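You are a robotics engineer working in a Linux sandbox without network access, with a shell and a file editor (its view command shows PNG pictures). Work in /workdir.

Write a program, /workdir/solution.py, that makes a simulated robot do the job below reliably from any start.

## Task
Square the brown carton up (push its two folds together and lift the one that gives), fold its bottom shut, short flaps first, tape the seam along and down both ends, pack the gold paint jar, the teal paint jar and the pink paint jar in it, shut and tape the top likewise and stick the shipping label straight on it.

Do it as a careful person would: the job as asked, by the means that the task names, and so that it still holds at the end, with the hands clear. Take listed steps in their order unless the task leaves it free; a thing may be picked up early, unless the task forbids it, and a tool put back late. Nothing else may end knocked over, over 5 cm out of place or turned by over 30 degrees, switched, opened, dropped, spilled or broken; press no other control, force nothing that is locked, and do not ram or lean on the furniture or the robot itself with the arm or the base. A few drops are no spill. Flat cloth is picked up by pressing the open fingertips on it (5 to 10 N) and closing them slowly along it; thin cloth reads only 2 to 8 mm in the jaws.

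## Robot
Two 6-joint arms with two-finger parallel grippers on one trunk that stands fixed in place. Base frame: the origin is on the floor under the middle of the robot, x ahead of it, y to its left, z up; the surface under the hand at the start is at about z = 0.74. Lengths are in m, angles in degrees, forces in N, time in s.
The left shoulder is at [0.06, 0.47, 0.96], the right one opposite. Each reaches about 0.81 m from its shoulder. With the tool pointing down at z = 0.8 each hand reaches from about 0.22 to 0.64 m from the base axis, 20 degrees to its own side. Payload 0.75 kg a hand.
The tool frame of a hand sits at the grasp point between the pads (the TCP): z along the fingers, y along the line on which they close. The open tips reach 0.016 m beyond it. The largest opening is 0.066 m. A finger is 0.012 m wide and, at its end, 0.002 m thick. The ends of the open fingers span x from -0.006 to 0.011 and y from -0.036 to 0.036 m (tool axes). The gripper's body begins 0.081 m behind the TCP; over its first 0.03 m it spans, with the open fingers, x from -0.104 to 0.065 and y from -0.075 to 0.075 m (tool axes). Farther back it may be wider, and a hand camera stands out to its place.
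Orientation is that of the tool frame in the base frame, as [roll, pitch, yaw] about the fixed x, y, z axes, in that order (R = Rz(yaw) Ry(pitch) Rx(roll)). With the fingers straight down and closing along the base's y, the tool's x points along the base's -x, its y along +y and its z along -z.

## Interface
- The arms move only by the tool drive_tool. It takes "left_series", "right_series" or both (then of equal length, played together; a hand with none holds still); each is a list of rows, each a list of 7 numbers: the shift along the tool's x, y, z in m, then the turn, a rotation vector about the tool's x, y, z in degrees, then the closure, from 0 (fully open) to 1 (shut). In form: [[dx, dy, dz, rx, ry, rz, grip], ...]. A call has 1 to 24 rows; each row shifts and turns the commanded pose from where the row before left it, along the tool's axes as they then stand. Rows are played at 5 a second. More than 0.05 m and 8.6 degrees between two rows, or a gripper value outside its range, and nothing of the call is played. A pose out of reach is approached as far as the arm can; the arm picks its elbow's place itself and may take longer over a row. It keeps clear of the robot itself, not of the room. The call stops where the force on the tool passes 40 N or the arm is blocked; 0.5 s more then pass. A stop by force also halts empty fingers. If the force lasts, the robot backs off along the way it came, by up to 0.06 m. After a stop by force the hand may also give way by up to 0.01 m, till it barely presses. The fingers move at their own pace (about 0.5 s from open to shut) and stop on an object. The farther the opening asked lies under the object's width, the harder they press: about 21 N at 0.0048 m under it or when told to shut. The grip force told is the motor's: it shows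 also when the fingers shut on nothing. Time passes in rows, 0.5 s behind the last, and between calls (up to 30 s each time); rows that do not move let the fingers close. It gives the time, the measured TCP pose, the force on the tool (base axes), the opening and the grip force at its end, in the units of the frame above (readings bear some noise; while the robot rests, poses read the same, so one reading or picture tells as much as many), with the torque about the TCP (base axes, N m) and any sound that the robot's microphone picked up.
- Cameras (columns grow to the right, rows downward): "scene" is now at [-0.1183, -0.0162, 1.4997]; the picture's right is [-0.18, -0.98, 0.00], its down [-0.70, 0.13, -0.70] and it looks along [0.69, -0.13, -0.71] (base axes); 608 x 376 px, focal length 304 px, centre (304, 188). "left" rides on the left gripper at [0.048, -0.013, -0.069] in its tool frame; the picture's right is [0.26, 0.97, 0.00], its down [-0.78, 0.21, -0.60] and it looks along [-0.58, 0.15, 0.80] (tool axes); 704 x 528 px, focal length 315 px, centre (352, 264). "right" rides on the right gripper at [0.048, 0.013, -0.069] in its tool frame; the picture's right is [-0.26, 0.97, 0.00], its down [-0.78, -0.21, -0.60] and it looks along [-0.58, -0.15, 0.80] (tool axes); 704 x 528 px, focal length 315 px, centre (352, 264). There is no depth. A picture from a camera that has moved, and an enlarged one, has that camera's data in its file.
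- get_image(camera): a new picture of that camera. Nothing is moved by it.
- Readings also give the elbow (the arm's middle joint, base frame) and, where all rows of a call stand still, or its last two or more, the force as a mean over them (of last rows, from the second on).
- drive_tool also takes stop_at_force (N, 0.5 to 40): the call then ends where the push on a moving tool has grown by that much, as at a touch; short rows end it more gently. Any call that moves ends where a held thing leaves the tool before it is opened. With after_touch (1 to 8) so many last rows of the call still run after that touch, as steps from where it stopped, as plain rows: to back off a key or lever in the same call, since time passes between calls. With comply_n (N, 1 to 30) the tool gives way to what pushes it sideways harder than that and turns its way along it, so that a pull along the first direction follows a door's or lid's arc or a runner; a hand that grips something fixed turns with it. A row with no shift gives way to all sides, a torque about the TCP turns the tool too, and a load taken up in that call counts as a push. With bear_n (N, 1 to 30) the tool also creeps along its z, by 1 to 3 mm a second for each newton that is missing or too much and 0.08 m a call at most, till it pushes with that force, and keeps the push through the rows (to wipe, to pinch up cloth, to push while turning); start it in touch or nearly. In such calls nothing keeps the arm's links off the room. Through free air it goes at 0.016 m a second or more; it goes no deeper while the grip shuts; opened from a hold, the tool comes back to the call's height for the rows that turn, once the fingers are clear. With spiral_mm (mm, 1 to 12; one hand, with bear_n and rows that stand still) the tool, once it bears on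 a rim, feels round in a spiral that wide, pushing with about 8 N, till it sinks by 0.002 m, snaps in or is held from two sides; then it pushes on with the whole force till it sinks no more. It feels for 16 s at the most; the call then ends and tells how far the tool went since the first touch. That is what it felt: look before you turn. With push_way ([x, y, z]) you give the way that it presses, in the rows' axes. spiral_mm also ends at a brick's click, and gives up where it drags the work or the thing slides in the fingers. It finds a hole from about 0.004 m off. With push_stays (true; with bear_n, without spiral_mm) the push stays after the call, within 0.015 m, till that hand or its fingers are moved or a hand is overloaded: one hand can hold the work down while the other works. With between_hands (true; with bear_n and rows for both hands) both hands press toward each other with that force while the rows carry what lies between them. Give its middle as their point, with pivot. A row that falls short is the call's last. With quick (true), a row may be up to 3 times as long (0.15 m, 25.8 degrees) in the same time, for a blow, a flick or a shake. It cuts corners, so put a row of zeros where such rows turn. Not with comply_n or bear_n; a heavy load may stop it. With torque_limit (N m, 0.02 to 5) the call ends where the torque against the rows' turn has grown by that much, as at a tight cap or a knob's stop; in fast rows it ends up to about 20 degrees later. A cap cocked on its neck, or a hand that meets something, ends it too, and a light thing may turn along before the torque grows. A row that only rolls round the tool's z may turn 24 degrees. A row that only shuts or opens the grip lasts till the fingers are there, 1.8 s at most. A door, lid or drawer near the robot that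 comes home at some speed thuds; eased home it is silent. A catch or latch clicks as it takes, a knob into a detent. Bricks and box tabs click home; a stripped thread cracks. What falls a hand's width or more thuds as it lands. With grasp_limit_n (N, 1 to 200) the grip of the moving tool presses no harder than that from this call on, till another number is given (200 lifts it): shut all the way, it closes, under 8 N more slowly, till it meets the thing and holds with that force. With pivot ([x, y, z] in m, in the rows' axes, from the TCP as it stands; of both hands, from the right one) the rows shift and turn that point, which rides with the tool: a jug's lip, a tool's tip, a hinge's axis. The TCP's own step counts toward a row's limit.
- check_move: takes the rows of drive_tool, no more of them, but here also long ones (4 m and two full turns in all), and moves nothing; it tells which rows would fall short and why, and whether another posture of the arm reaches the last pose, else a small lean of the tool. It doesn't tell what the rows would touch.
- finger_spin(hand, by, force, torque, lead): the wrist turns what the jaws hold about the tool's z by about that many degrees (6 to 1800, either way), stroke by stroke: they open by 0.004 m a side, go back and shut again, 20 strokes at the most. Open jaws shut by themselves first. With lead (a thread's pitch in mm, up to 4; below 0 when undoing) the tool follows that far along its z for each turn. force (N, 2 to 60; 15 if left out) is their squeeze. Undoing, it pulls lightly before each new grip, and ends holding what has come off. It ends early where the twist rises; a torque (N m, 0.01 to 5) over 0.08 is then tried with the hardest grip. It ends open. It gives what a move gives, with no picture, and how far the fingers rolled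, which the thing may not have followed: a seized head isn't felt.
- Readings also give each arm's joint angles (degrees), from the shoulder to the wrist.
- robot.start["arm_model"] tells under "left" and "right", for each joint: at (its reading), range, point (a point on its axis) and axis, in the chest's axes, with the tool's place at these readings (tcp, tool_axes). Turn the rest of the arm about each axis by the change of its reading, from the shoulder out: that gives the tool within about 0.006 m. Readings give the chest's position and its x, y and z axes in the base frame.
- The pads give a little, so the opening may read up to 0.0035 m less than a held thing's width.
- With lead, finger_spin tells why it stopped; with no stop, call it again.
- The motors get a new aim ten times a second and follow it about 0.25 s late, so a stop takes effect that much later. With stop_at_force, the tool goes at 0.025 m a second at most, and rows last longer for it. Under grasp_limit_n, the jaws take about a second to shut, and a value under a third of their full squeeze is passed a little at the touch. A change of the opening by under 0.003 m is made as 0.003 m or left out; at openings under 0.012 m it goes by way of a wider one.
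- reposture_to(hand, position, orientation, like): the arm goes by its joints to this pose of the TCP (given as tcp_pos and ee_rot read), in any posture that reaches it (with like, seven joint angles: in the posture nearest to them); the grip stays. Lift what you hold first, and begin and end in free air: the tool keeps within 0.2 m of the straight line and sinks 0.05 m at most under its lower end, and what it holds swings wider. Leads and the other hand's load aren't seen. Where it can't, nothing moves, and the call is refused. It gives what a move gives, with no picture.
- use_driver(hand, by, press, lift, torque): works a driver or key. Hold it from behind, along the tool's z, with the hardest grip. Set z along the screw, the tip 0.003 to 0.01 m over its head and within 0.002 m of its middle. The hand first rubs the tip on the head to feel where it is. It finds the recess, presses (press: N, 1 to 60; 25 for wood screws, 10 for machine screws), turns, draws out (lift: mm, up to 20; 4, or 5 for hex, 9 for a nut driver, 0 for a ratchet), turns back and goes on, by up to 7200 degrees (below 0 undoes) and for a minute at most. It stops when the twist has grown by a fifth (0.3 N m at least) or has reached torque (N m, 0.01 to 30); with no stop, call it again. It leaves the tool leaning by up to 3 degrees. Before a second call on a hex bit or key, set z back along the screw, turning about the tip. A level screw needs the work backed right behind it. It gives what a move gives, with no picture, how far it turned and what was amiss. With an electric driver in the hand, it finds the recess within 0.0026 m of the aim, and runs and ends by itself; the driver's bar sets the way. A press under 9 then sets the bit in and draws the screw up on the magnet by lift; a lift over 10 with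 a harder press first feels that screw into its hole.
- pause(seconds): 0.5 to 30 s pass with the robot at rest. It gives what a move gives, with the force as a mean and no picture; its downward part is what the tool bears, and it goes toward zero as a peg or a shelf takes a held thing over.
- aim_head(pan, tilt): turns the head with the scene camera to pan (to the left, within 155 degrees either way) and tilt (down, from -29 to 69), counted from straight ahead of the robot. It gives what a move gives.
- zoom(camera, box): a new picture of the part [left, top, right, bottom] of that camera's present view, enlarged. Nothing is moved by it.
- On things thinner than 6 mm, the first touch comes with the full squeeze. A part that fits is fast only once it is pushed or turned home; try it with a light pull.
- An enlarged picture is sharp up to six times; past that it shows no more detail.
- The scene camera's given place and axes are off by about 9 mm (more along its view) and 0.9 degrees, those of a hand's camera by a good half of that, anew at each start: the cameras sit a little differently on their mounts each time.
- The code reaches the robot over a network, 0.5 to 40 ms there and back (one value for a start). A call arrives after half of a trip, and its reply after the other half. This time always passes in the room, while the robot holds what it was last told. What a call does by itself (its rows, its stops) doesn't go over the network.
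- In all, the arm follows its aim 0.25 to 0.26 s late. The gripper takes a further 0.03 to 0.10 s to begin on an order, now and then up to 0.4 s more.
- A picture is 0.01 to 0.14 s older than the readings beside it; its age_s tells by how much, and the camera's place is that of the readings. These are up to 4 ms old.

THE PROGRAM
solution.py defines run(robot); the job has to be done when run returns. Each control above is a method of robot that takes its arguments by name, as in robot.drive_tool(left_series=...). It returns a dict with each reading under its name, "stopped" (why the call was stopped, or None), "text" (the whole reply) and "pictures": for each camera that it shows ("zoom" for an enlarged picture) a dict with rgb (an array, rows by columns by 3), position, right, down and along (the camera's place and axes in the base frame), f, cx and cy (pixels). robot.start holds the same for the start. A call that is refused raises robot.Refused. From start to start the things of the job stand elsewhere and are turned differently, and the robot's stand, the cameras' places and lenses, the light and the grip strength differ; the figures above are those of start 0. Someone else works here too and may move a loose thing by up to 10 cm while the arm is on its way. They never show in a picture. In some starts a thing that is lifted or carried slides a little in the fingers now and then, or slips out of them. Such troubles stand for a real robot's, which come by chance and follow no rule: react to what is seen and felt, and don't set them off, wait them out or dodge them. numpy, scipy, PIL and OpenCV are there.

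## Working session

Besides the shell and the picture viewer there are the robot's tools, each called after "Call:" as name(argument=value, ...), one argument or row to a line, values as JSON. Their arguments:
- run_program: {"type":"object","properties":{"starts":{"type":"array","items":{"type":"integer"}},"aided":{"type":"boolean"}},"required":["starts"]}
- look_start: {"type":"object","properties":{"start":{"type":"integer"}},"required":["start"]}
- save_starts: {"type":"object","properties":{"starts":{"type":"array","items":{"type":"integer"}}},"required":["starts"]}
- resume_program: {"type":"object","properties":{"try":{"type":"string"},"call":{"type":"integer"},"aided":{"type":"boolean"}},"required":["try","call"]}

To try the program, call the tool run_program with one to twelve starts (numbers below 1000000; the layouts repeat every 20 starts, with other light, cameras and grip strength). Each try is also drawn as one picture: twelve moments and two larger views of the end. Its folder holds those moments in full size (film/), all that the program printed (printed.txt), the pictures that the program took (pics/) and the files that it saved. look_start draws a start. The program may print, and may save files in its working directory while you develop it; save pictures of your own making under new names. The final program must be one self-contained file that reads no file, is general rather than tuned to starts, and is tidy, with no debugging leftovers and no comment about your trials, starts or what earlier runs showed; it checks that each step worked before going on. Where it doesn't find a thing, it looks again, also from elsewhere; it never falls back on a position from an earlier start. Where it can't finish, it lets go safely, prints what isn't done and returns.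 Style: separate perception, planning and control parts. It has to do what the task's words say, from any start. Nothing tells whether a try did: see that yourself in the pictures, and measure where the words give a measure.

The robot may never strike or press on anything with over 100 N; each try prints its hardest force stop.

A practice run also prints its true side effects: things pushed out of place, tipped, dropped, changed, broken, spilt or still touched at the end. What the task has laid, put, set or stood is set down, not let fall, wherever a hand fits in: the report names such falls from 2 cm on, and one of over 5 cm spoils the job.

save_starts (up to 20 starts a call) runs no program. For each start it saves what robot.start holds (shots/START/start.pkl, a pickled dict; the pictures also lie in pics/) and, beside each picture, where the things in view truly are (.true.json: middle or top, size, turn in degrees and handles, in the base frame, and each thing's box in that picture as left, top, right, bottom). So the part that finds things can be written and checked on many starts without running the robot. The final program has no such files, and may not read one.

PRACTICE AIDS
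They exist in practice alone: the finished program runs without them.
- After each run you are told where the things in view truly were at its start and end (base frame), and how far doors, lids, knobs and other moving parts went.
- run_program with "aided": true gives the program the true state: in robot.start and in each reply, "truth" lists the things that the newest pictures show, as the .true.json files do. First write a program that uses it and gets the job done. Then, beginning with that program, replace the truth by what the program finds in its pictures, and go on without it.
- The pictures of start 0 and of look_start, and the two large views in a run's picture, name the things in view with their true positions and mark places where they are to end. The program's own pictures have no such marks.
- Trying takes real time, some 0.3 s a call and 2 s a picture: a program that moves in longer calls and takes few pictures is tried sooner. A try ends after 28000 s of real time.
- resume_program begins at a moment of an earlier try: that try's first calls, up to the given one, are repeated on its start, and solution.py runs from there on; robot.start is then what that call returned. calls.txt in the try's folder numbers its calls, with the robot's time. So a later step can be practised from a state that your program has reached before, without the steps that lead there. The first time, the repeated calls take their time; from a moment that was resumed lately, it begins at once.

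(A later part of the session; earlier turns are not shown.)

Call:
run_program(
  starts=[20,21,22,23,24,25,26,27,28,29],
  aided=true,
)

```text
start 20: the program ran to its end; ended at 321 s after 187 calls; force stops 0; side effects: order carton back bottom is still touched; picture: runs/099_start20/film.png
truly, at the start (base frame, m): brown carton middle [0.302, -0.197, 0.742], turned -87.0 degrees; gold paint jar middle [0.435, 0.032, 0.772], turned -5.0 degrees; brown carton inside top [0.26, -0.199, 0.818], turned -87.0 degrees; teal paint jar middle [0.349, 0.06, 0.772], turned 4.0 degrees; pink paint jar middle [0.36, -0.034, 0.772], turned -32.0 degrees; shipping label middle [0.536, 0.032, 0.815], turned -88.0 degrees; purple t-shirt middle [0.349, 0.253, 0.761], its own corners (two of the hem, then the upper outer ends) [[0.306, 0.245, 0.745], [0.292, 0.272, 0.742], [0.335, 0.208, 0.741], [0.292, 0.327, 0.741]], the middle of its top edge [0.388, 0.242, 0.746], 27% lying open; label feeder middle [0.562, 0.033, 0.777], turned -88.0 degrees; brown carton back wall middle [0.31, -0.346, 0.751], turned to 178.0 degrees (shut 90.0, open 0.0); brown carton left wall middle [0.3, -0.162, 0.748], turned to 2.0 degrees (shut 90.0, open 0.0); brown carton front top flap middle [0.388, -0.192, 0.742], turned to 0.0 degrees (shut 90.0, open 0.0); brown carton left top flap middle [0.382, -0.157, 0.748], turned to 0.0 degrees (shut 90.0, open 0.0); brown carton back top flap middle [0.396, -0.342, 0.751], turned to 0.0 degrees (shut 90.0, open 0.0); brown carton left bottom flap middle [0.217, -0.166, 0.748], turned to 0.0 degrees (shut 90.0, open 0.0); brown carton back bottom flap middle [0.223, -0.351, 0.751], turned to 0.0 degrees (shut 90.0, open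 0.0); carton leaflet middle [0.637, -0.276, 0.873], turned -94.0 degrees
truly, at the end (base frame, m): brown carton middle [0.381, -0.095, 0.742], turned -111.0 degrees; brown carton inside top [0.342, -0.08, 0.819], turned -111.0 degrees; pink paint jar middle [0.36, 0.553, 0.772], turned 42.0 degrees; shipping label middle [0.536, 0.032, 0.815], turned -88.0 degrees
truly, parts that move: brown carton back wall turns from 90 (shut) to 0 (open) degrees: 178 at the start, 84.7 to 178 on the way, 169.8 at the end; brown carton left wall turns from 90 (shut) to 0 (open) degrees: 2 at the start, 2 to 95.3 on the way, 10.2 at the end; brown carton front top flap turns from 90 (shut) to 0 (open) degrees: 0 at the start, 0 to 0.2 on the way, 0.2 at the end; brown carton left top flap turns from 90 (shut) to 0 (open) degrees: 0 at the start, 0 to 1.4 on the way, 0.5 at the end; brown carton back top flap turns from 90 (shut) to 0 (open) degrees: 0 at the start, -1.3 to 0 on the way, -1.1 at the end; brown carton left bottom flap turns from 90 (shut) to 0 (open) degrees: 0 at the start, 0 to 1 on the way, 0.7 at the end; brown carton back bottom flap turns from 90 (shut) to 0 (open) degrees: 0 at the start, 0 to 2.5 on the way, 0.5 at the end; brown carton front bottom flap turns from 90 (shut) to 0 (open) degrees: 0 at the start, -0.1 to 0.3 on the way, -0 at the end
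Trying to slide the flat carton within reach: a hand felt nothing where it should.
Trying to stand the carton up: the carton was moved.
Trying to stand the carton up: the carton was moved.

start 21: the program ran to its end; ended at 664 s after 343 calls; force stops 0; side effects: none; picture: runs/099_start21/film.png
truly, at the start (base frame, m): brown carton middle [0.41, -0.223, 0.742], turned -99.0 degrees; gold paint jar middle [0.353, 0.092, 0.772], turned 133.0 degrees; brown carton inside top [0.369, -0.216, 0.818], turned -99.0 degrees; teal paint jar middle [0.503, 0.153, 0.772], turned 133.0 degrees; pink paint jar middle [0.468, -0.009, 0.772], turned -176.0 degrees; shipping label middle [0.622, 0.057, 0.815], turned -99.0 degrees; purple t-shirt middle [0.399, 0.303, 0.761], its own corners (two of the hem, then the upper outer ends) [[0.356, 0.295, 0.745], [0.342, 0.322, 0.742], [0.385, 0.258, 0.741], [0.342, 0.377, 0.741]], the middle of its top edge [0.438, 0.292, 0.746], 27% lying open; label feeder middle [0.647, 0.053, 0.777], turned -99.0 degrees; brown carton left bottom flap middle [0.335, -0.175, 0.748], turned to 0.0 degrees (shut 90.0, open 0.0); brown carton front bottom flap middle [0.325, -0.209, 0.742], turned to 0.0 degrees (shut 90.0, open 0.0); brown carton left wall middle [0.416, -0.189, 0.748], turned to 2.0 degrees (shut 90.0, open 0.0); folded teal t-shirt middle [0.65, 0.321, 0.77], turned -89.0 degrees; brown carton left top flap middle [0.497, -0.202, 0.748], turned to 0.0 degrees (shut 90.0, open 0.0); brown carton back bottom flap middle [0.3, -0.357, 0.751], turned to 0.0 degrees (shut 90.0, open 0.0); folded teal t-shirt middle [0.656, 0.327, 0.75], turned -91.0 degrees; brown carton front top flap middle [0.495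, -0.237, 0.742], turned to 0.0 degrees (shut 90.0, open 0.0)
truly, at the end (base frame, m): brown carton middle [0.379, 0.041, 0.874], turned -82.0 degrees; gold paint jar middle [0.369, 0.501, 0.772], turned -169.0 degrees; brown carton inside top [0.344, 0.036, 0.794], turned -82.0 degrees; teal paint jar middle [0.488, 0.481, 0.772], turned 170.0 degrees; pink paint jar middle [0.367, 0.598, 0.772], turned -102.0 degrees; shipping label middle [0.622, 0.057, 0.815], turned -99.0 degrees; purple t-shirt middle [0.399, 0.303, 0.761], its own corners (two of the hem, then the upper outer ends) [[0.356, 0.295, 0.745], [0.342, 0.322, 0.742], [0.385, 0.258, 0.741], [0.342, 0.377, 0.741]], the middle of its top edge [0.438, 0.292, 0.746], 27% lying open; brown carton left wall middle [0.302, 0.141, 0.827], turned to 88.5 degrees (shut 90.0, open 0.0); brown carton left top flap middle [0.252, 0.134, 0.892], turned to -0.3 degrees (shut 90.0, open 0.0); folded teal t-shirt middle [0.65, 0.321, 0.77], turned -89.0 degrees; folded teal t-shirt middle [0.656, 0.327, 0.75], turned -91.0 degrees; brown carton left bottom flap middle [0.336, 0.107, 0.792], turned to 88.5 degrees (shut 90.0, open 0.0)
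truly, parts that move: brown carton left bottom flap turns from 90 (shut) to 0 (open) degrees: 0 at the start, -10.6 to 171.6 on the way, 88.5 at the end; brown carton front bottom flap turns from 90 (shut) to 0 (open) degrees: 0 at the start, 0 to 90.4 on the way, 52.3 at the end; brown carton left wall turns from 90 (shut) to 0 (open) degrees: 2 at the start, 2 to 126.8 on the way, 88.5 at the end; brown carton left top flap turns from 90 (shut) to 0 (open) degrees: 0 at the start, -1.3 to 0 on the way, -0.3 at the end; brown carton back bottom flap turns from 90 (shut) to 0 (open) degrees: 0 at the start, 0 to 90.4 on the way, 52.3 at the end; brown carton front top flap turns from 90 (shut) to 0 (open) degrees: 0 at the start, -3.7 to 7.6 on the way, -0.4 at the end; light switch rocker turns from -7 (shut) to 7 (open) degrees: 7 at the start, 7 to 7 on the way, 7 at the end; brown carton back wall turns from 90 (shut) to 0 (open) degrees: 178 at the start, 53.2 to 178 on the way, 91.4 at the end
Trying to square the carton: the carton is not square.
  return _methods._mean(a, axis=axis, dtype=dtype,
  ret = um.true_divide(
Trying to pack the gold jar: the carton was moved.
Trying to let go: a hand could not reach its place.
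Trying to let go: a hand could not reach its place.

start 22: the program ran to its end; ended at 202 s after 118 calls; force stops 2, the hardest at 40 N; side effects: none; picture: runs/099_start22/film.png
truly, at the start (base frame, m): brown carton middle [0.378, -0.175, 0.742], turned -90.0 degrees; gold paint jar middle [0.423, 0.154, 0.772], turned 150.0 degrees; brown carton inside top [0.336, -0.175, 0.818], turned -90.0 degrees; teal paint jar middle [0.307, 0.054, 0.772], turned 155.0 degrees; pink paint jar middle [0.405, -0.013, 0.772], turned -124.0 degrees; shipping label middle [0.52, 0.08, 0.815], turned -90.0 degrees; brown carton left bottom flap middle [0.296, -0.14, 0.748], turned to 0.0 degrees (shut 90.0, open 0.0); brown carton left wall middle [0.378, -0.14, 0.748], turned to 2.0 degrees (shut 90.0, open 0.0); brown carton front bottom flap middle [0.292, -0.175, 0.742], turned to 0.0 degrees (shut 90.0, open 0.0); brown carton left top flap middle [0.46, -0.14, 0.748], turned to 0.0 degrees (shut 90.0, open 0.0); brown carton front top flap middle [0.464, -0.175, 0.742], turned to 0.0 degrees (shut 90.0, open 0.0); brown carton back bottom flap middle [0.292, -0.325, 0.751], turned to 0.0 degrees (shut 90.0, open 0.0); brown carton back wall middle [0.378, -0.325, 0.751], turned to 178.0 degrees (shut 90.0, open 0.0); brown carton back top flap middle [0.464, -0.325, 0.751], turned to 0.0 degrees (shut 90.0, open 0.0); purple t-shirt middle [0.349, 0.303, 0.761], its own corners (two of the hem, then the upper outer ends) [[0.306, 0.295, 0.745], [0.292, 0.322, 0.742], [0.335, 0.258, 0.741], [0.292, 0.376, 0.741]], the middle of its top edge [0.388, 0.292, 0.746], 27% lying open; carton leaflet middle [0.647, -0.25, 0.873], turned -90.0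 degrees
truly, at the end (base frame, m): brown carton middle [0.401, -0.175, 0.742], turned -106.0 degrees; brown carton inside top [0.36, -0.163, 0.818], turned -106.0 degrees; pink paint jar middle [0.353, 0.599, 0.772], turned -43.0 degrees; shipping label middle [0.52, 0.08, 0.815], turned -90.0 degrees
truly, parts that move: brown carton left bottom flap turns from 90 (shut) to 0 (open) degrees: 0 at the start, 0 to 0 on the way, 0 at the end; brown carton left wall turns from 90 (shut) to 0 (open) degrees: 2 at the start, 2 to 2 on the way, 2 at the end; brown carton front bottom flap turns from 90 (shut) to 0 (open) degrees: 0 at the start, 0 to 0 on the way, 0 at the end; brown carton left top flap turns from 90 (shut) to 0 (open) degrees: 0 at the start, 0 to 0 on the way, 0 at the end; brown carton front top flap turns from 90 (shut) to 0 (open) degrees: 0 at the start, 0 to 0 on the way, 0 at the end; brown carton back bottom flap turns from 90 (shut) to 0 (open) degrees: 0 at the start, 0 to 0 on the way, 0 at the end; brown carton back wall turns from 90 (shut) to 0 (open) degrees: 178 at the start, 178 to 178 on the way, 178 at the end; brown carton back top flap turns from 90 (shut) to 0 (open) degrees: 0 at the start, 0 to 0 on the way, 0 at the end
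Trying to open the carton: a hand met something.
Trying to open the carton: a hand met something.

start 23: the program ran to its end; ended at 291 s after 170 calls; force stops 1, the hardest at 48 N; side effects: none; picture: runs/099_start23/film.png
truly, at the start (base frame, m): brown carton middle [0.384, -0.034, 0.742], turned -114.0 degrees; gold paint jar middle [0.442, 0.161, 0.772], turned 173.0 degrees; brown carton inside top [0.345, -0.017, 0.818], turned -114.0 degrees; teal paint jar middle [0.394, 0.262, 0.772], turned -50.0 degrees; pink paint jar middle [0.309, 0.227, 0.772], turned 51.0 degrees; shipping label middle [0.557, 0.248, 0.815], turned -104.0 degrees; brown carton left wall middle [0.398, -0.002, 0.748], turned to 2.0 degrees (shut 90.0, open 0.0); brown carton left bottom flap middle [0.323, 0.032, 0.748], turned to 0.0 degrees (shut 90.0, open 0.0); brown carton front bottom flap middle [0.305, 0.001, 0.742], turned to 0.0 degrees (shut 90.0, open 0.0); brown carton left top flap middle [0.473, -0.035, 0.748], turned to 0.0 degrees (shut 90.0, open 0.0); brown carton front top flap middle [0.463, -0.069, 0.742], turned to 0.0 degrees (shut 90.0, open 0.0); brown carton back wall middle [0.323, -0.171, 0.751], turned to 178.0 degrees (shut 90.0, open 0.0); brown carton back bottom flap middle [0.244, -0.135, 0.751], turned to 0.0 degrees (shut 90.0, open 0.0); brown carton back top flap middle [0.402, -0.206, 0.751], turned to 0.0 degrees (shut 90.0, open 0.0); purple t-shirt middle [0.349, 0.453, 0.761], its own corners (two of the hem, then the upper outer ends) [[0.306, 0.445, 0.745], [0.292, 0.472, 0.742], [0.335, 0.408, 0.741], [0.292, 0.526, 0.741]], the middle of its top edge [0.388, 0.442, 0.746], 27% lying open; label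 feeder middle [0.582, 0.242, 0.777], turned -104.0 degrees
truly, at the end (base frame, m): brown carton middle [0.385, 0.015, 0.742], turned -108.0 degrees; pink paint jar middle [0.356, 0.737, 0.772], turned 138.0 degrees; shipping label middle [0.557, 0.248, 0.815], turned -104.0 degrees
truly, parts that move: brown carton left wall turns from 90 (shut) to 0 (open) degrees: 2 at the start, 2 to 95.6 on the way, 29.9 at the end; brown carton left bottom flap turns from 90 (shut) to 0 (open) degrees: 0 at the start, -5 to 0.2 on the way, -3.2 at the end; brown carton front bottom flap turns from 90 (shut) to 0 (open) degrees: 0 at the start, 0 to 0.4 on the way, 0.4 at the end; brown carton left top flap turns from 90 (shut) to 0 (open) degrees: 0 at the start, 0 to 0 on the way, 0 at the end; brown carton front top flap turns from 90 (shut) to 0 (open) degrees: 0 at the start, 0 to 0.4 on the way, 0.3 at the end; brown carton back wall turns from 90 (shut) to 0 (open) degrees: 178 at the start, 84.4 to 178 on the way, 150.1 at the end; brown carton back bottom flap turns from 90 (shut) to 0 (open) degrees: 0 at the start, 0 to 3.3 on the way, 1.9 at the end; brown carton back top flap turns from 90 (shut) to 0 (open) degrees: 0 at the start, 0 to 0 on the way, 0 at the end
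Trying to slide the flat carton within reach: a hand met something.
Trying to stand the carton up: the carton was moved.
Trying to stand the carton up: the carton was moved.

start 24: the program ran to its end; ended at 217 s after 133 calls; force stops 1, the hardest at 40 N; side effects: none; picture: runs/099_start24/film.png
truly, at the start (base frame, m): brown carton middle [0.328, -0.14, 0.742], turned -77.0 degrees; gold paint jar middle [0.354, 0.198, 0.772], turned 76.0 degrees; brown carton inside top [0.287, -0.149, 0.818], turned -77.0 degrees; teal paint jar middle [0.25, 0.099, 0.772], turned -153.0 degrees; pink paint jar middle [0.356, 0.043, 0.772], turned -96.0 degrees; shipping label middle [0.473, 0.154, 0.815], turned -84.0 degrees; label feeder middle [0.498, 0.157, 0.777], turned -84.0 degrees; brown carton left wall middle [0.32, -0.106, 0.748], turned to 2.0 degrees (shut 90.0, open 0.0); brown carton left bottom flap middle [0.24, -0.124, 0.748], turned to 0.0 degrees (shut 90.0, open 0.0); brown carton front bottom flap middle [0.244, -0.159, 0.742], turned to 0.0 degrees (shut 90.0, open 0.0); purple t-shirt middle [0.349, 0.353, 0.761], its own corners (two of the hem, then the upper outer ends) [[0.306, 0.345, 0.745], [0.292, 0.372, 0.742], [0.335, 0.308, 0.741], [0.292, 0.427, 0.741]], the middle of its top edge [0.388, 0.342, 0.746], 27% lying open; brown carton left top flap middle [0.401, -0.088, 0.748], turned to 0.0 degrees (shut 90.0, open 0.0); brown carton front top flap middle [0.412, -0.121, 0.742], turned to 0.0 degrees (shut 90.0, open 0.0); brown carton back wall middle [0.361, -0.286, 0.751], turned to 178.0 degrees (shut 90.0, open 0.0); brown carton back bottom flap middle [0.277, -0.305, 0.751], turned to 0.0 degrees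 (shut 90.0, open 0.0); brown carton back top flap middle [0.445, -0.267, 0.751], turned to 0.0 degrees (shut 90.0, open 0.0)
truly, at the end (base frame, m): brown carton middle [0.398, -0.085, 0.742], turned -105.0 degrees; brown carton inside top [0.357, -0.074, 0.818], turned -105.0 degrees; pink paint jar middle [0.458, 0.52, 0.772], turned -34.0 degrees; shipping label middle [0.471, 0.157, 0.815], turned -86.0 degrees
truly, parts that move: brown carton left wall turns from 90 (shut) to 0 (open) degrees: 2 at the start, 2 to 2 on the way, 2 at the end; brown carton left bottom flap turns from 90 (shut) to 0 (open) degrees: 0 at the start, 0 to 0 on the way, 0 at the end; brown carton front bottom flap turns from 90 (shut) to 0 (open) degrees: 0 at the start, 0 to 0.2 on the way, 0.2 at the end; brown carton left top flap turns from 90 (shut) to 0 (open) degrees: 0 at the start, 0 to 0 on the way, 0 at the end; brown carton front top flap turns from 90 (shut) to 0 (open) degrees: 0 at the start, 0 to 0 on the way, 0 at the end; brown carton back wall turns from 90 (shut) to 0 (open) degrees: 178 at the start, 178 to 178 on the way, 178 at the end; brown carton back bottom flap turns from 90 (shut) to 0 (open) degrees: 0 at the start, 0 to 0 on the way, 0 at the end; brown carton back top flap turns from 90 (shut) to 0 (open) degrees: 0 at the start, 0 to 0 on the way, 0 at the end
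Trying to open the carton: a hand felt nothing where it should.
Trying to open the carton: a hand met something.

start 25: the program ran to its end; ended at 615 s after 320 calls; force stops 0; side effects: none; picture: runs/099_start25/film.png
truly, at the start (base frame, m): brown carton middle [0.434, -0.163, 0.742], turned -94.0 degrees; gold paint jar middle [0.418, 0.122, 0.772], turned 7.0 degrees; brown carton inside top [0.392, -0.16, 0.818], turned -94.0 degrees; teal paint jar middle [0.329, 0.074, 0.772], turned -33.0 degrees; pink paint jar middle [0.45, 0.039, 0.772], turned 170.0 degrees; shipping label middle [0.618, 0.072, 0.815], turned -72.0 degrees; purple t-shirt middle [0.399, 0.303, 0.761], its own corners (two of the hem, then the upper outer ends) [[0.356, 0.295, 0.745], [0.342, 0.322, 0.742], [0.385, 0.258, 0.741], [0.342, 0.376, 0.741]], the middle of its top edge [0.438, 0.292, 0.746], 27% lying open; brown carton left bottom flap middle [0.354, -0.123, 0.748], turned to 0.0 degrees (shut 90.0, open 0.0); brown carton front bottom flap middle [0.348, -0.157, 0.742], turned to 0.0 degrees (shut 90.0, open 0.0); brown carton back bottom flap middle [0.339, -0.307, 0.751], turned to 0.0 degrees (shut 90.0, open 0.0); brown carton left wall middle [0.436, -0.128, 0.748], turned to 2.0 degrees (shut 90.0, open 0.0); brown carton back wall middle [0.425, -0.312, 0.751], turned to 178.0 degrees (shut 90.0, open 0.0); label feeder middle [0.643, 0.08, 0.777], turned -72.0 degrees; brown carton left top flap middle [0.519, -0.133, 0.748], turned to 0.0 degrees (shut 90.0, open 0.0); brown carton front top flap middle [0.52, -0.168, 0.742], turned to 0.0 degrees (shut 90.0, open 0.0); brown carton back top flap middle [0.511, -0.318, 0.751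], turned to 0.0 degrees (shut 90.0, open 0.0)
truly, at the end (base frame, m): brown carton middle [0.336, -0.148, 0.864], turned -30.0 degrees; pink paint jar middle [0.463, 0.476, 0.772], turned -149.0 degrees; shipping label middle [0.618, 0.072, 0.815], turned -72.0 degrees
truly, parts that move: brown carton left bottom flap turns from 90 (shut) to 0 (open) degrees: 0 at the start, -11.8 to 172 on the way, 102 at the end; brown carton front bottom flap turns from 90 (shut) to 0 (open) degrees: 0 at the start, 0 to 90.8 on the way, 53.6 at the end; brown carton back bottom flap turns from 90 (shut) to 0 (open) degrees: 0 at the start, -0.1 to 90.1 on the way, 53.1 at the end; brown carton left wall turns from 90 (shut) to 0 (open) degrees: 2 at the start, 2 to 131.4 on the way, 87.7 at the end; brown carton back wall turns from 90 (shut) to 0 (open) degrees: 178 at the start, 48.5 to 178 on the way, 92.3 at the end; brown carton left top flap turns from 90 (shut) to 0 (open) degrees: 0 at the start, 0 to 0 on the way, 0 at the end; brown carton front top flap turns from 90 (shut) to 0 (open) degrees: 0 at the start, -0.1 to 4.9 on the way, 1 at the end; brown carton back top flap turns from 90 (shut) to 0 (open) degrees: 0 at the start, -2.4 to 2.4 on the way, 0.1 at the end
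Trying to move the pink jar aside: the jar was moved.
Trying to slide the flat carton within reach: a hand felt nothing where it should.
  return _methods._mean(a, axis=axis, dtype=dtype,
  ret = um.true_divide(
Trying to shut and tape the bottom: the tape did not stick to the far wall.
Trying to shut and tape the bottom: the tape did not stick to the far wall.

start 26: the program ran to its end; ended at 220 s after 131 calls; force stops 1, the hardest at 46 N; side effects: none; picture: runs/099_start26/film.png
truly, at the start (base frame, m): brown carton middle [0.368, -0.191, 0.742], turned -72.0 degrees; gold paint jar middle [0.335, -0.01, 0.772], turned -80.0 degrees; brown carton inside top [0.328, -0.204, 0.818], turned -72.0 degrees; teal paint jar middle [0.349, 0.176, 0.772], turned 82.0 degrees; pink paint jar middle [0.419, 0.08, 0.772], turned -131.0 degrees; shipping label middle [0.548, 0.093, 0.815], turned -92.0 degrees; brown carton left bottom flap middle [0.279, -0.184, 0.748], turned to 0.0 degrees (shut 90.0, open 0.0); brown carton left wall middle [0.357, -0.157, 0.748], turned to 2.0 degrees (shut 90.0, open 0.0); brown carton front bottom flap middle [0.286, -0.218, 0.742], turned to 0.0 degrees (shut 90.0, open 0.0); purple t-shirt middle [0.399, 0.303, 0.761], its own corners (two of the hem, then the upper outer ends) [[0.356, 0.295, 0.745], [0.342, 0.322, 0.742], [0.385, 0.258, 0.741], [0.342, 0.377, 0.741]], the middle of its top edge [0.438, 0.292, 0.746], 27% lying open; brown carton left top flap middle [0.435, -0.131, 0.748], turned to 0.0 degrees (shut 90.0, open 0.0); brown carton front top flap middle [0.45, -0.163, 0.742], turned to 0.0 degrees (shut 90.0, open 0.0); brown carton back wall middle [0.415, -0.333, 0.751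], turned to 178.0 degrees (shut 90.0, open 0.0); brown carton back bottom flap middle [0.334, -0.36, 0.751], turned to 0.0 degrees (shut 90.0, open 0.0); label feeder middle [0.574, 0.092, 0.777], turned -92.0 degrees; brown carton back top flap middle [0.497, -0.306, 0.751], turned to 0.0 degrees (shut 90.0, open 0.0)
truly, at the end (base frame, m): brown carton middle [0.429, -0.124, 0.742], turned -115.0 degrees; brown carton inside top [0.391, -0.106, 0.818], turned -115.0 degrees; pink paint jar middle [0.445, 0.504, 0.772], turned -80.0 degrees; shipping label middle [0.547, 0.095, 0.815], turned -93.0 degrees
truly, parts that move: brown carton left bottom flap turns from 90 (shut) to 0 (open) degrees: 0 at the start, 0 to 0 on the way, 0 at the end; brown carton left wall turns from 90 (shut) to 0 (open) degrees: 2 at the start, 2 to 2 on the way, 2 at the end; brown carton front bottom flap turns from 90 (shut) to 0 (open) degrees: 0 at the start, 0 to 0.2 on the way, 0.2 at the end; brown carton left top flap turns from 90 (shut) to 0 (open) degrees: 0 at the start, 0 to 0 on the way, 0 at the end; brown carton front top flap turns from 90 (shut) to 0 (open) degrees: 0 at the start, 0 to 0 on the way, 0 at the end; brown carton back wall turns from 90 (shut) to 0 (open) degrees: 178 at the start, 178 to 178 on the way, 178 at the end; brown carton back bottom flap turns from 90 (shut) to 0 (open) degrees: 0 at the start, 0 to 0 on the way, 0 at the end; brown carton back top flap turns from 90 (shut) to 0 (open) degrees: 0 at the start, 0 to 0 on the way, 0 at the end
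Trying to open the carton: a hand felt nothing where it should.
Trying to open the carton: a hand met something.

start 27: the program ran to its end; ended at 454 s after 238 calls; force stops 0; side effects: none; picture: runs/099_start27/film.png
truly, at the start (base frame, m): brown carton middle [0.383, -0.164, 0.742], turned -100.0 degrees; gold paint jar middle [0.291, 0.005, 0.772], turned 151.0 degrees; brown carton inside top [0.341, -0.157, 0.818], turned -100.0 degrees; teal paint jar middle [0.441, 0.114, 0.772], turned -15.0 degrees; pink paint jar middle [0.451, 0.014, 0.772], turned -36.0 degrees; shipping label middle [0.567, 0.008, 0.815], turned -98.0 degrees; purple t-shirt middle [0.349, 0.253, 0.761], its own corners (two of the hem, then the upper outer ends) [[0.306, 0.245, 0.745], [0.292, 0.272, 0.742], [0.335, 0.208, 0.741], [0.292, 0.327, 0.741]], the middle of its top edge [0.388, 0.242, 0.746], 27% lying open; brown carton back wall middle [0.356, -0.312, 0.751], turned to 178.0 degrees (shut 90.0, open 0.0); brown carton back bottom flap middle [0.271, -0.297, 0.751], turned to 0.0 degrees (shut 90.0, open 0.0); brown carton left wall middle [0.389, -0.13, 0.748], turned to 2.0 degrees (shut 90.0, open 0.0); brown carton left bottom flap middle [0.308, -0.115, 0.748], turned to 0.0 degrees (shut 90.0, open 0.0); brown carton front bottom flap middle [0.298, -0.149, 0.742], turned to 0.0 degrees (shut 90.0, open 0.0); brown carton back top flap middle [0.441, -0.327, 0.751], turned to 0.0 degrees (shut 90.0, open 0.0); brown carton front top flap middle [0.468, -0.18, 0.742], turned to 0.0 degrees (shut 90.0, open 0.0); brown carton left top flap middle [0.47, -0.144, 0.748], turned to 0.0 degrees (shut 90.0, open 0.0); label feeder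 middle [0.593, 0.005, 0.777], turned -98.0 degrees
truly, at the end (base frame, m): brown carton middle [0.323, -0.15, 0.864], turned -27.0 degrees; teal paint jar middle [0.459, 0.422, 0.772], turned 21.0 degrees; pink paint jar middle [0.357, 0.549, 0.772], turned 27.0 degrees; shipping label middle [0.567, 0.008, 0.815], turned -98.0 degrees
truly, parts that move: brown carton back wall turns from 90 (shut) to 0 (open) degrees: 178 at the start, 49.4 to 178 on the way, 92.4 at the end; brown carton back bottom flap turns from 90 (shut) to 0 (open) degrees: 0 at the start, 0 to 90.7 on the way, 56.1 at the end; brown carton left wall turns from 90 (shut) to 0 (open) degrees: 2 at the start, 2 to 130.6 on the way, 87.6 at the end; brown carton left bottom flap turns from 90 (shut) to 0 (open) degrees: 0 at the start, -9.3 to 166.7 on the way, 98.2 at the end; brown carton front bottom flap turns from 90 (shut) to 0 (open) degrees: 0 at the start, 0 to 87.5 on the way, 49.5 at the end; brown carton back top flap turns from 90 (shut) to 0 (open) degrees: 0 at the start, -1.8 to 1.4 on the way, 0.6 at the end; brown carton front top flap turns from 90 (shut) to 0 (open) degrees: 0 at the start, -0.7 to 8.5 on the way, 0.9 at the end; brown carton left top flap turns from 90 (shut) to 0 (open) degrees: 0 at the start, -1.1 to 1.4 on the way, -1 at the end
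Trying to stand the carton up: the carton is not in the hand.
Trying to shut and tape the bottom: the long flaps did not go down.
Trying to shut and tape the bottom: the long flaps did not go down.

start 28: the program ran to its end; ended at 441 s after 232 calls; force stops 1, the hardest at 40 N; side effects: none; picture: runs/099_start28/film.png
truly, at the start (base frame, m): brown carton middle [0.424, -0.06, 0.742], turned -99.0 degrees; gold paint jar middle [0.356, 0.224, 0.772], turned 163.0 degrees; brown carton inside top [0.383, -0.053, 0.818], turned -99.0 degrees; teal paint jar middle [0.45, 0.155, 0.772], turned -125.0 degrees; pink paint jar middle [0.459, 0.326, 0.772], turned -110.0 degrees; shipping label middle [0.59, 0.205, 0.815], turned -54.0 degrees; brown carton left bottom flap middle [0.348, -0.012, 0.748], turned to 0.0 degrees (shut 90.0, open 0.0); brown carton front bottom flap middle [0.339, -0.046, 0.742], turned to 0.0 degrees (shut 90.0, open 0.0); brown carton back bottom flap middle [0.315, -0.194, 0.751], turned to 0.0 degrees (shut 90.0, open 0.0); purple t-shirt middle [0.399, 0.453, 0.761], its own corners (two of the hem, then the upper outer ends) [[0.356, 0.445, 0.745], [0.342, 0.472, 0.742], [0.385, 0.408, 0.741], [0.342, 0.526, 0.741]], the middle of its top edge [0.438, 0.442, 0.746], 27% lying open; brown carton left wall middle [0.43, -0.025, 0.748], turned to 2.0 degrees (shut 90.0, open 0.0); brown carton back wall middle [0.4, -0.208, 0.751], turned to 178.0 degrees (shut 90.0, open 0.0); brown carton left top flap middle [0.511, -0.039, 0.748], turned to 0.0 degrees (shut 90.0, open 0.0); brown carton front top flap middle [0.509, -0.074, 0.742], turned to 0.0 degrees (shut 90.0, open 0.0); label feeder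 middle [0.611, 0.22, 0.777], turned -54.0 degrees; brown carton back top flap middle [0.485, -0.222, 0.751], turned to 0.0 degrees (shut 90.0, open 0.0)
truly, at the end (base frame, m): brown carton middle [0.363, -0.19, 0.864], turned -19.0 degrees; teal paint jar middle [0.465, 0.643, 0.772], turned -63.0 degrees; pink paint jar middle [0.459, 0.326, 0.772], turned -110.0 degrees; shipping label middle [0.59, 0.205, 0.815], turned -54.0 degrees
truly, parts that move: brown carton left bottom flap turns from 90 (shut) to 0 (open) degrees: 0 at the start, -9.6 to 172 on the way, 93.3 at the end; brown carton front bottom flap turns from 90 (shut) to 0 (open) degrees: 0 at the start, -1.5 to 90.4 on the way, 54.9 at the end; brown carton back bottom flap turns from 90 (shut) to 0 (open) degrees: 0 at the start, -1.5 to 89.6 on the way, 54.1 at the end; brown carton left wall turns from 90 (shut) to 0 (open) degrees: 2 at the start, 2 to 126.6 on the way, 88.2 at the end; brown carton back wall turns from 90 (shut) to 0 (open) degrees: 178 at the start, 53.4 to 178 on the way, 91.8 at the end; brown carton left top flap turns from 90 (shut) to 0 (open) degrees: 0 at the start, 0 to 0 on the way, 0 at the end; brown carton front top flap turns from 90 (shut) to 0 (open) degrees: 0 at the start, -0.7 to 3.3 on the way, 0.4 at the end; brown carton back top flap turns from 90 (shut) to 0 (open) degrees: 0 at the start, -1.9 to 2.4 on the way, 1.3 at the end
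Trying to stand the carton up: the carton is not in the hand.
Trying to square the carton: the carton is not square.
Trying to shut and tape the bottom: a hand met something.
Trying to shut and tape the bottom: the long flaps did not go down.

start 29: the program ran to its end; ended at 532 s after 271 calls; force stops 0; side effects: none; picture: runs/099_start29/film.png
truly, at the start (base frame, m): brown carton middle [0.398, -0.108, 0.742], turned -103.0 degrees; gold paint jar middle [0.366, 0.097, 0.772], turned -163.0 degrees; brown carton inside top [0.357, -0.099, 0.818], turned -103.0 degrees; teal paint jar middle [0.286, 0.204, 0.772], turned -113.0 degrees; pink paint jar middle [0.41, 0.192, 0.772], turned -81.0 degrees; shipping label middle [0.55, 0.098, 0.815], turned -63.0 degrees; brown carton left bottom flap middle [0.326, -0.056, 0.748], turned to 0.0 degrees (shut 90.0, open 0.0); brown carton left wall middle [0.406, -0.074, 0.748], turned to 2.0 degrees (shut 90.0, open 0.0); brown carton front bottom flap middle [0.314, -0.09, 0.742], turned to 0.0 degrees (shut 90.0, open 0.0); label feeder middle [0.573, 0.11, 0.777], turned -63.0 degrees; purple t-shirt middle [0.349, 0.353, 0.761], its own corners (two of the hem, then the upper outer ends) [[0.306, 0.345, 0.745], [0.292, 0.372, 0.742], [0.335, 0.308, 0.741], [0.292, 0.426, 0.741]], the middle of its top edge [0.388, 0.342, 0.746], 27% lying open; brown carton left top flap middle [0.486, -0.092, 0.748], turned to 0.0 degrees (shut 90.0, open 0.0); brown carton back bottom flap middle [0.281, -0.236, 0.751], turned to 0.0 degrees (shut 90.0, open 0.0); brown carton front top flap middle [0.482, -0.127, 0.742], turned to 0.0 degrees (shut 90.0, open 0.0); brown carton back wall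 middle [0.365, -0.255, 0.751], turned to 178.0 degrees (shut 90.0, open 0.0); brown carton back top flap middle [0.45, -0.274, 0.751], turned to 0.0 degrees (shut 90.0, open 0.0)
truly, at the end (base frame, m): brown carton middle [0.306, -0.146, 0.864], turned -38.0 degrees; pink paint jar middle [0.456, 0.521, 0.772], turned -35.0 degrees; shipping label middle [0.55, 0.098, 0.815], turned -63.0 degrees
truly, parts that move: brown carton left bottom flap turns from 90 (shut) to 0 (open) degrees: 0 at the start, -8.8 to 172 on the way, 91.3 at the end; brown carton left wall turns from 90 (shut) to 0 (open) degrees: 2 at the start, 2 to 127.8 on the way, 87.4 at the end; brown carton front bottom flap turns from 90 (shut) to 0 (open) degrees: 0 at the start, -0.6 to 90.4 on the way, 53.3 at the end; brown carton left top flap turns from 90 (shut) to 0 (open) degrees: 0 at the start, 0 to 0 on the way, 0 at the end; brown carton back bottom flap turns from 90 (shut) to 0 (open) degrees: 0 at the start, -0.4 to 86.4 on the way, 50.8 at the end; brown carton front top flap turns from 90 (shut) to 0 (open) degrees: 0 at the start, 0 to 7.6 on the way, 1.1 at the end; brown carton back wall turns from 90 (shut) to 0 (open) degrees: 178 at the start, 52.2 to 178 on the way, 92.6 at the end; brown carton back top flap turns from 90 (shut) to 0 (open) degrees: 0 at the start, -3.6 to 0.6 on the way, 0.3 at the end
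Trying to shut and tape the bottom: the tape did not stick to the far wall.
Trying to shut and tape the bottom: the tape did not stick to the far wall.
```

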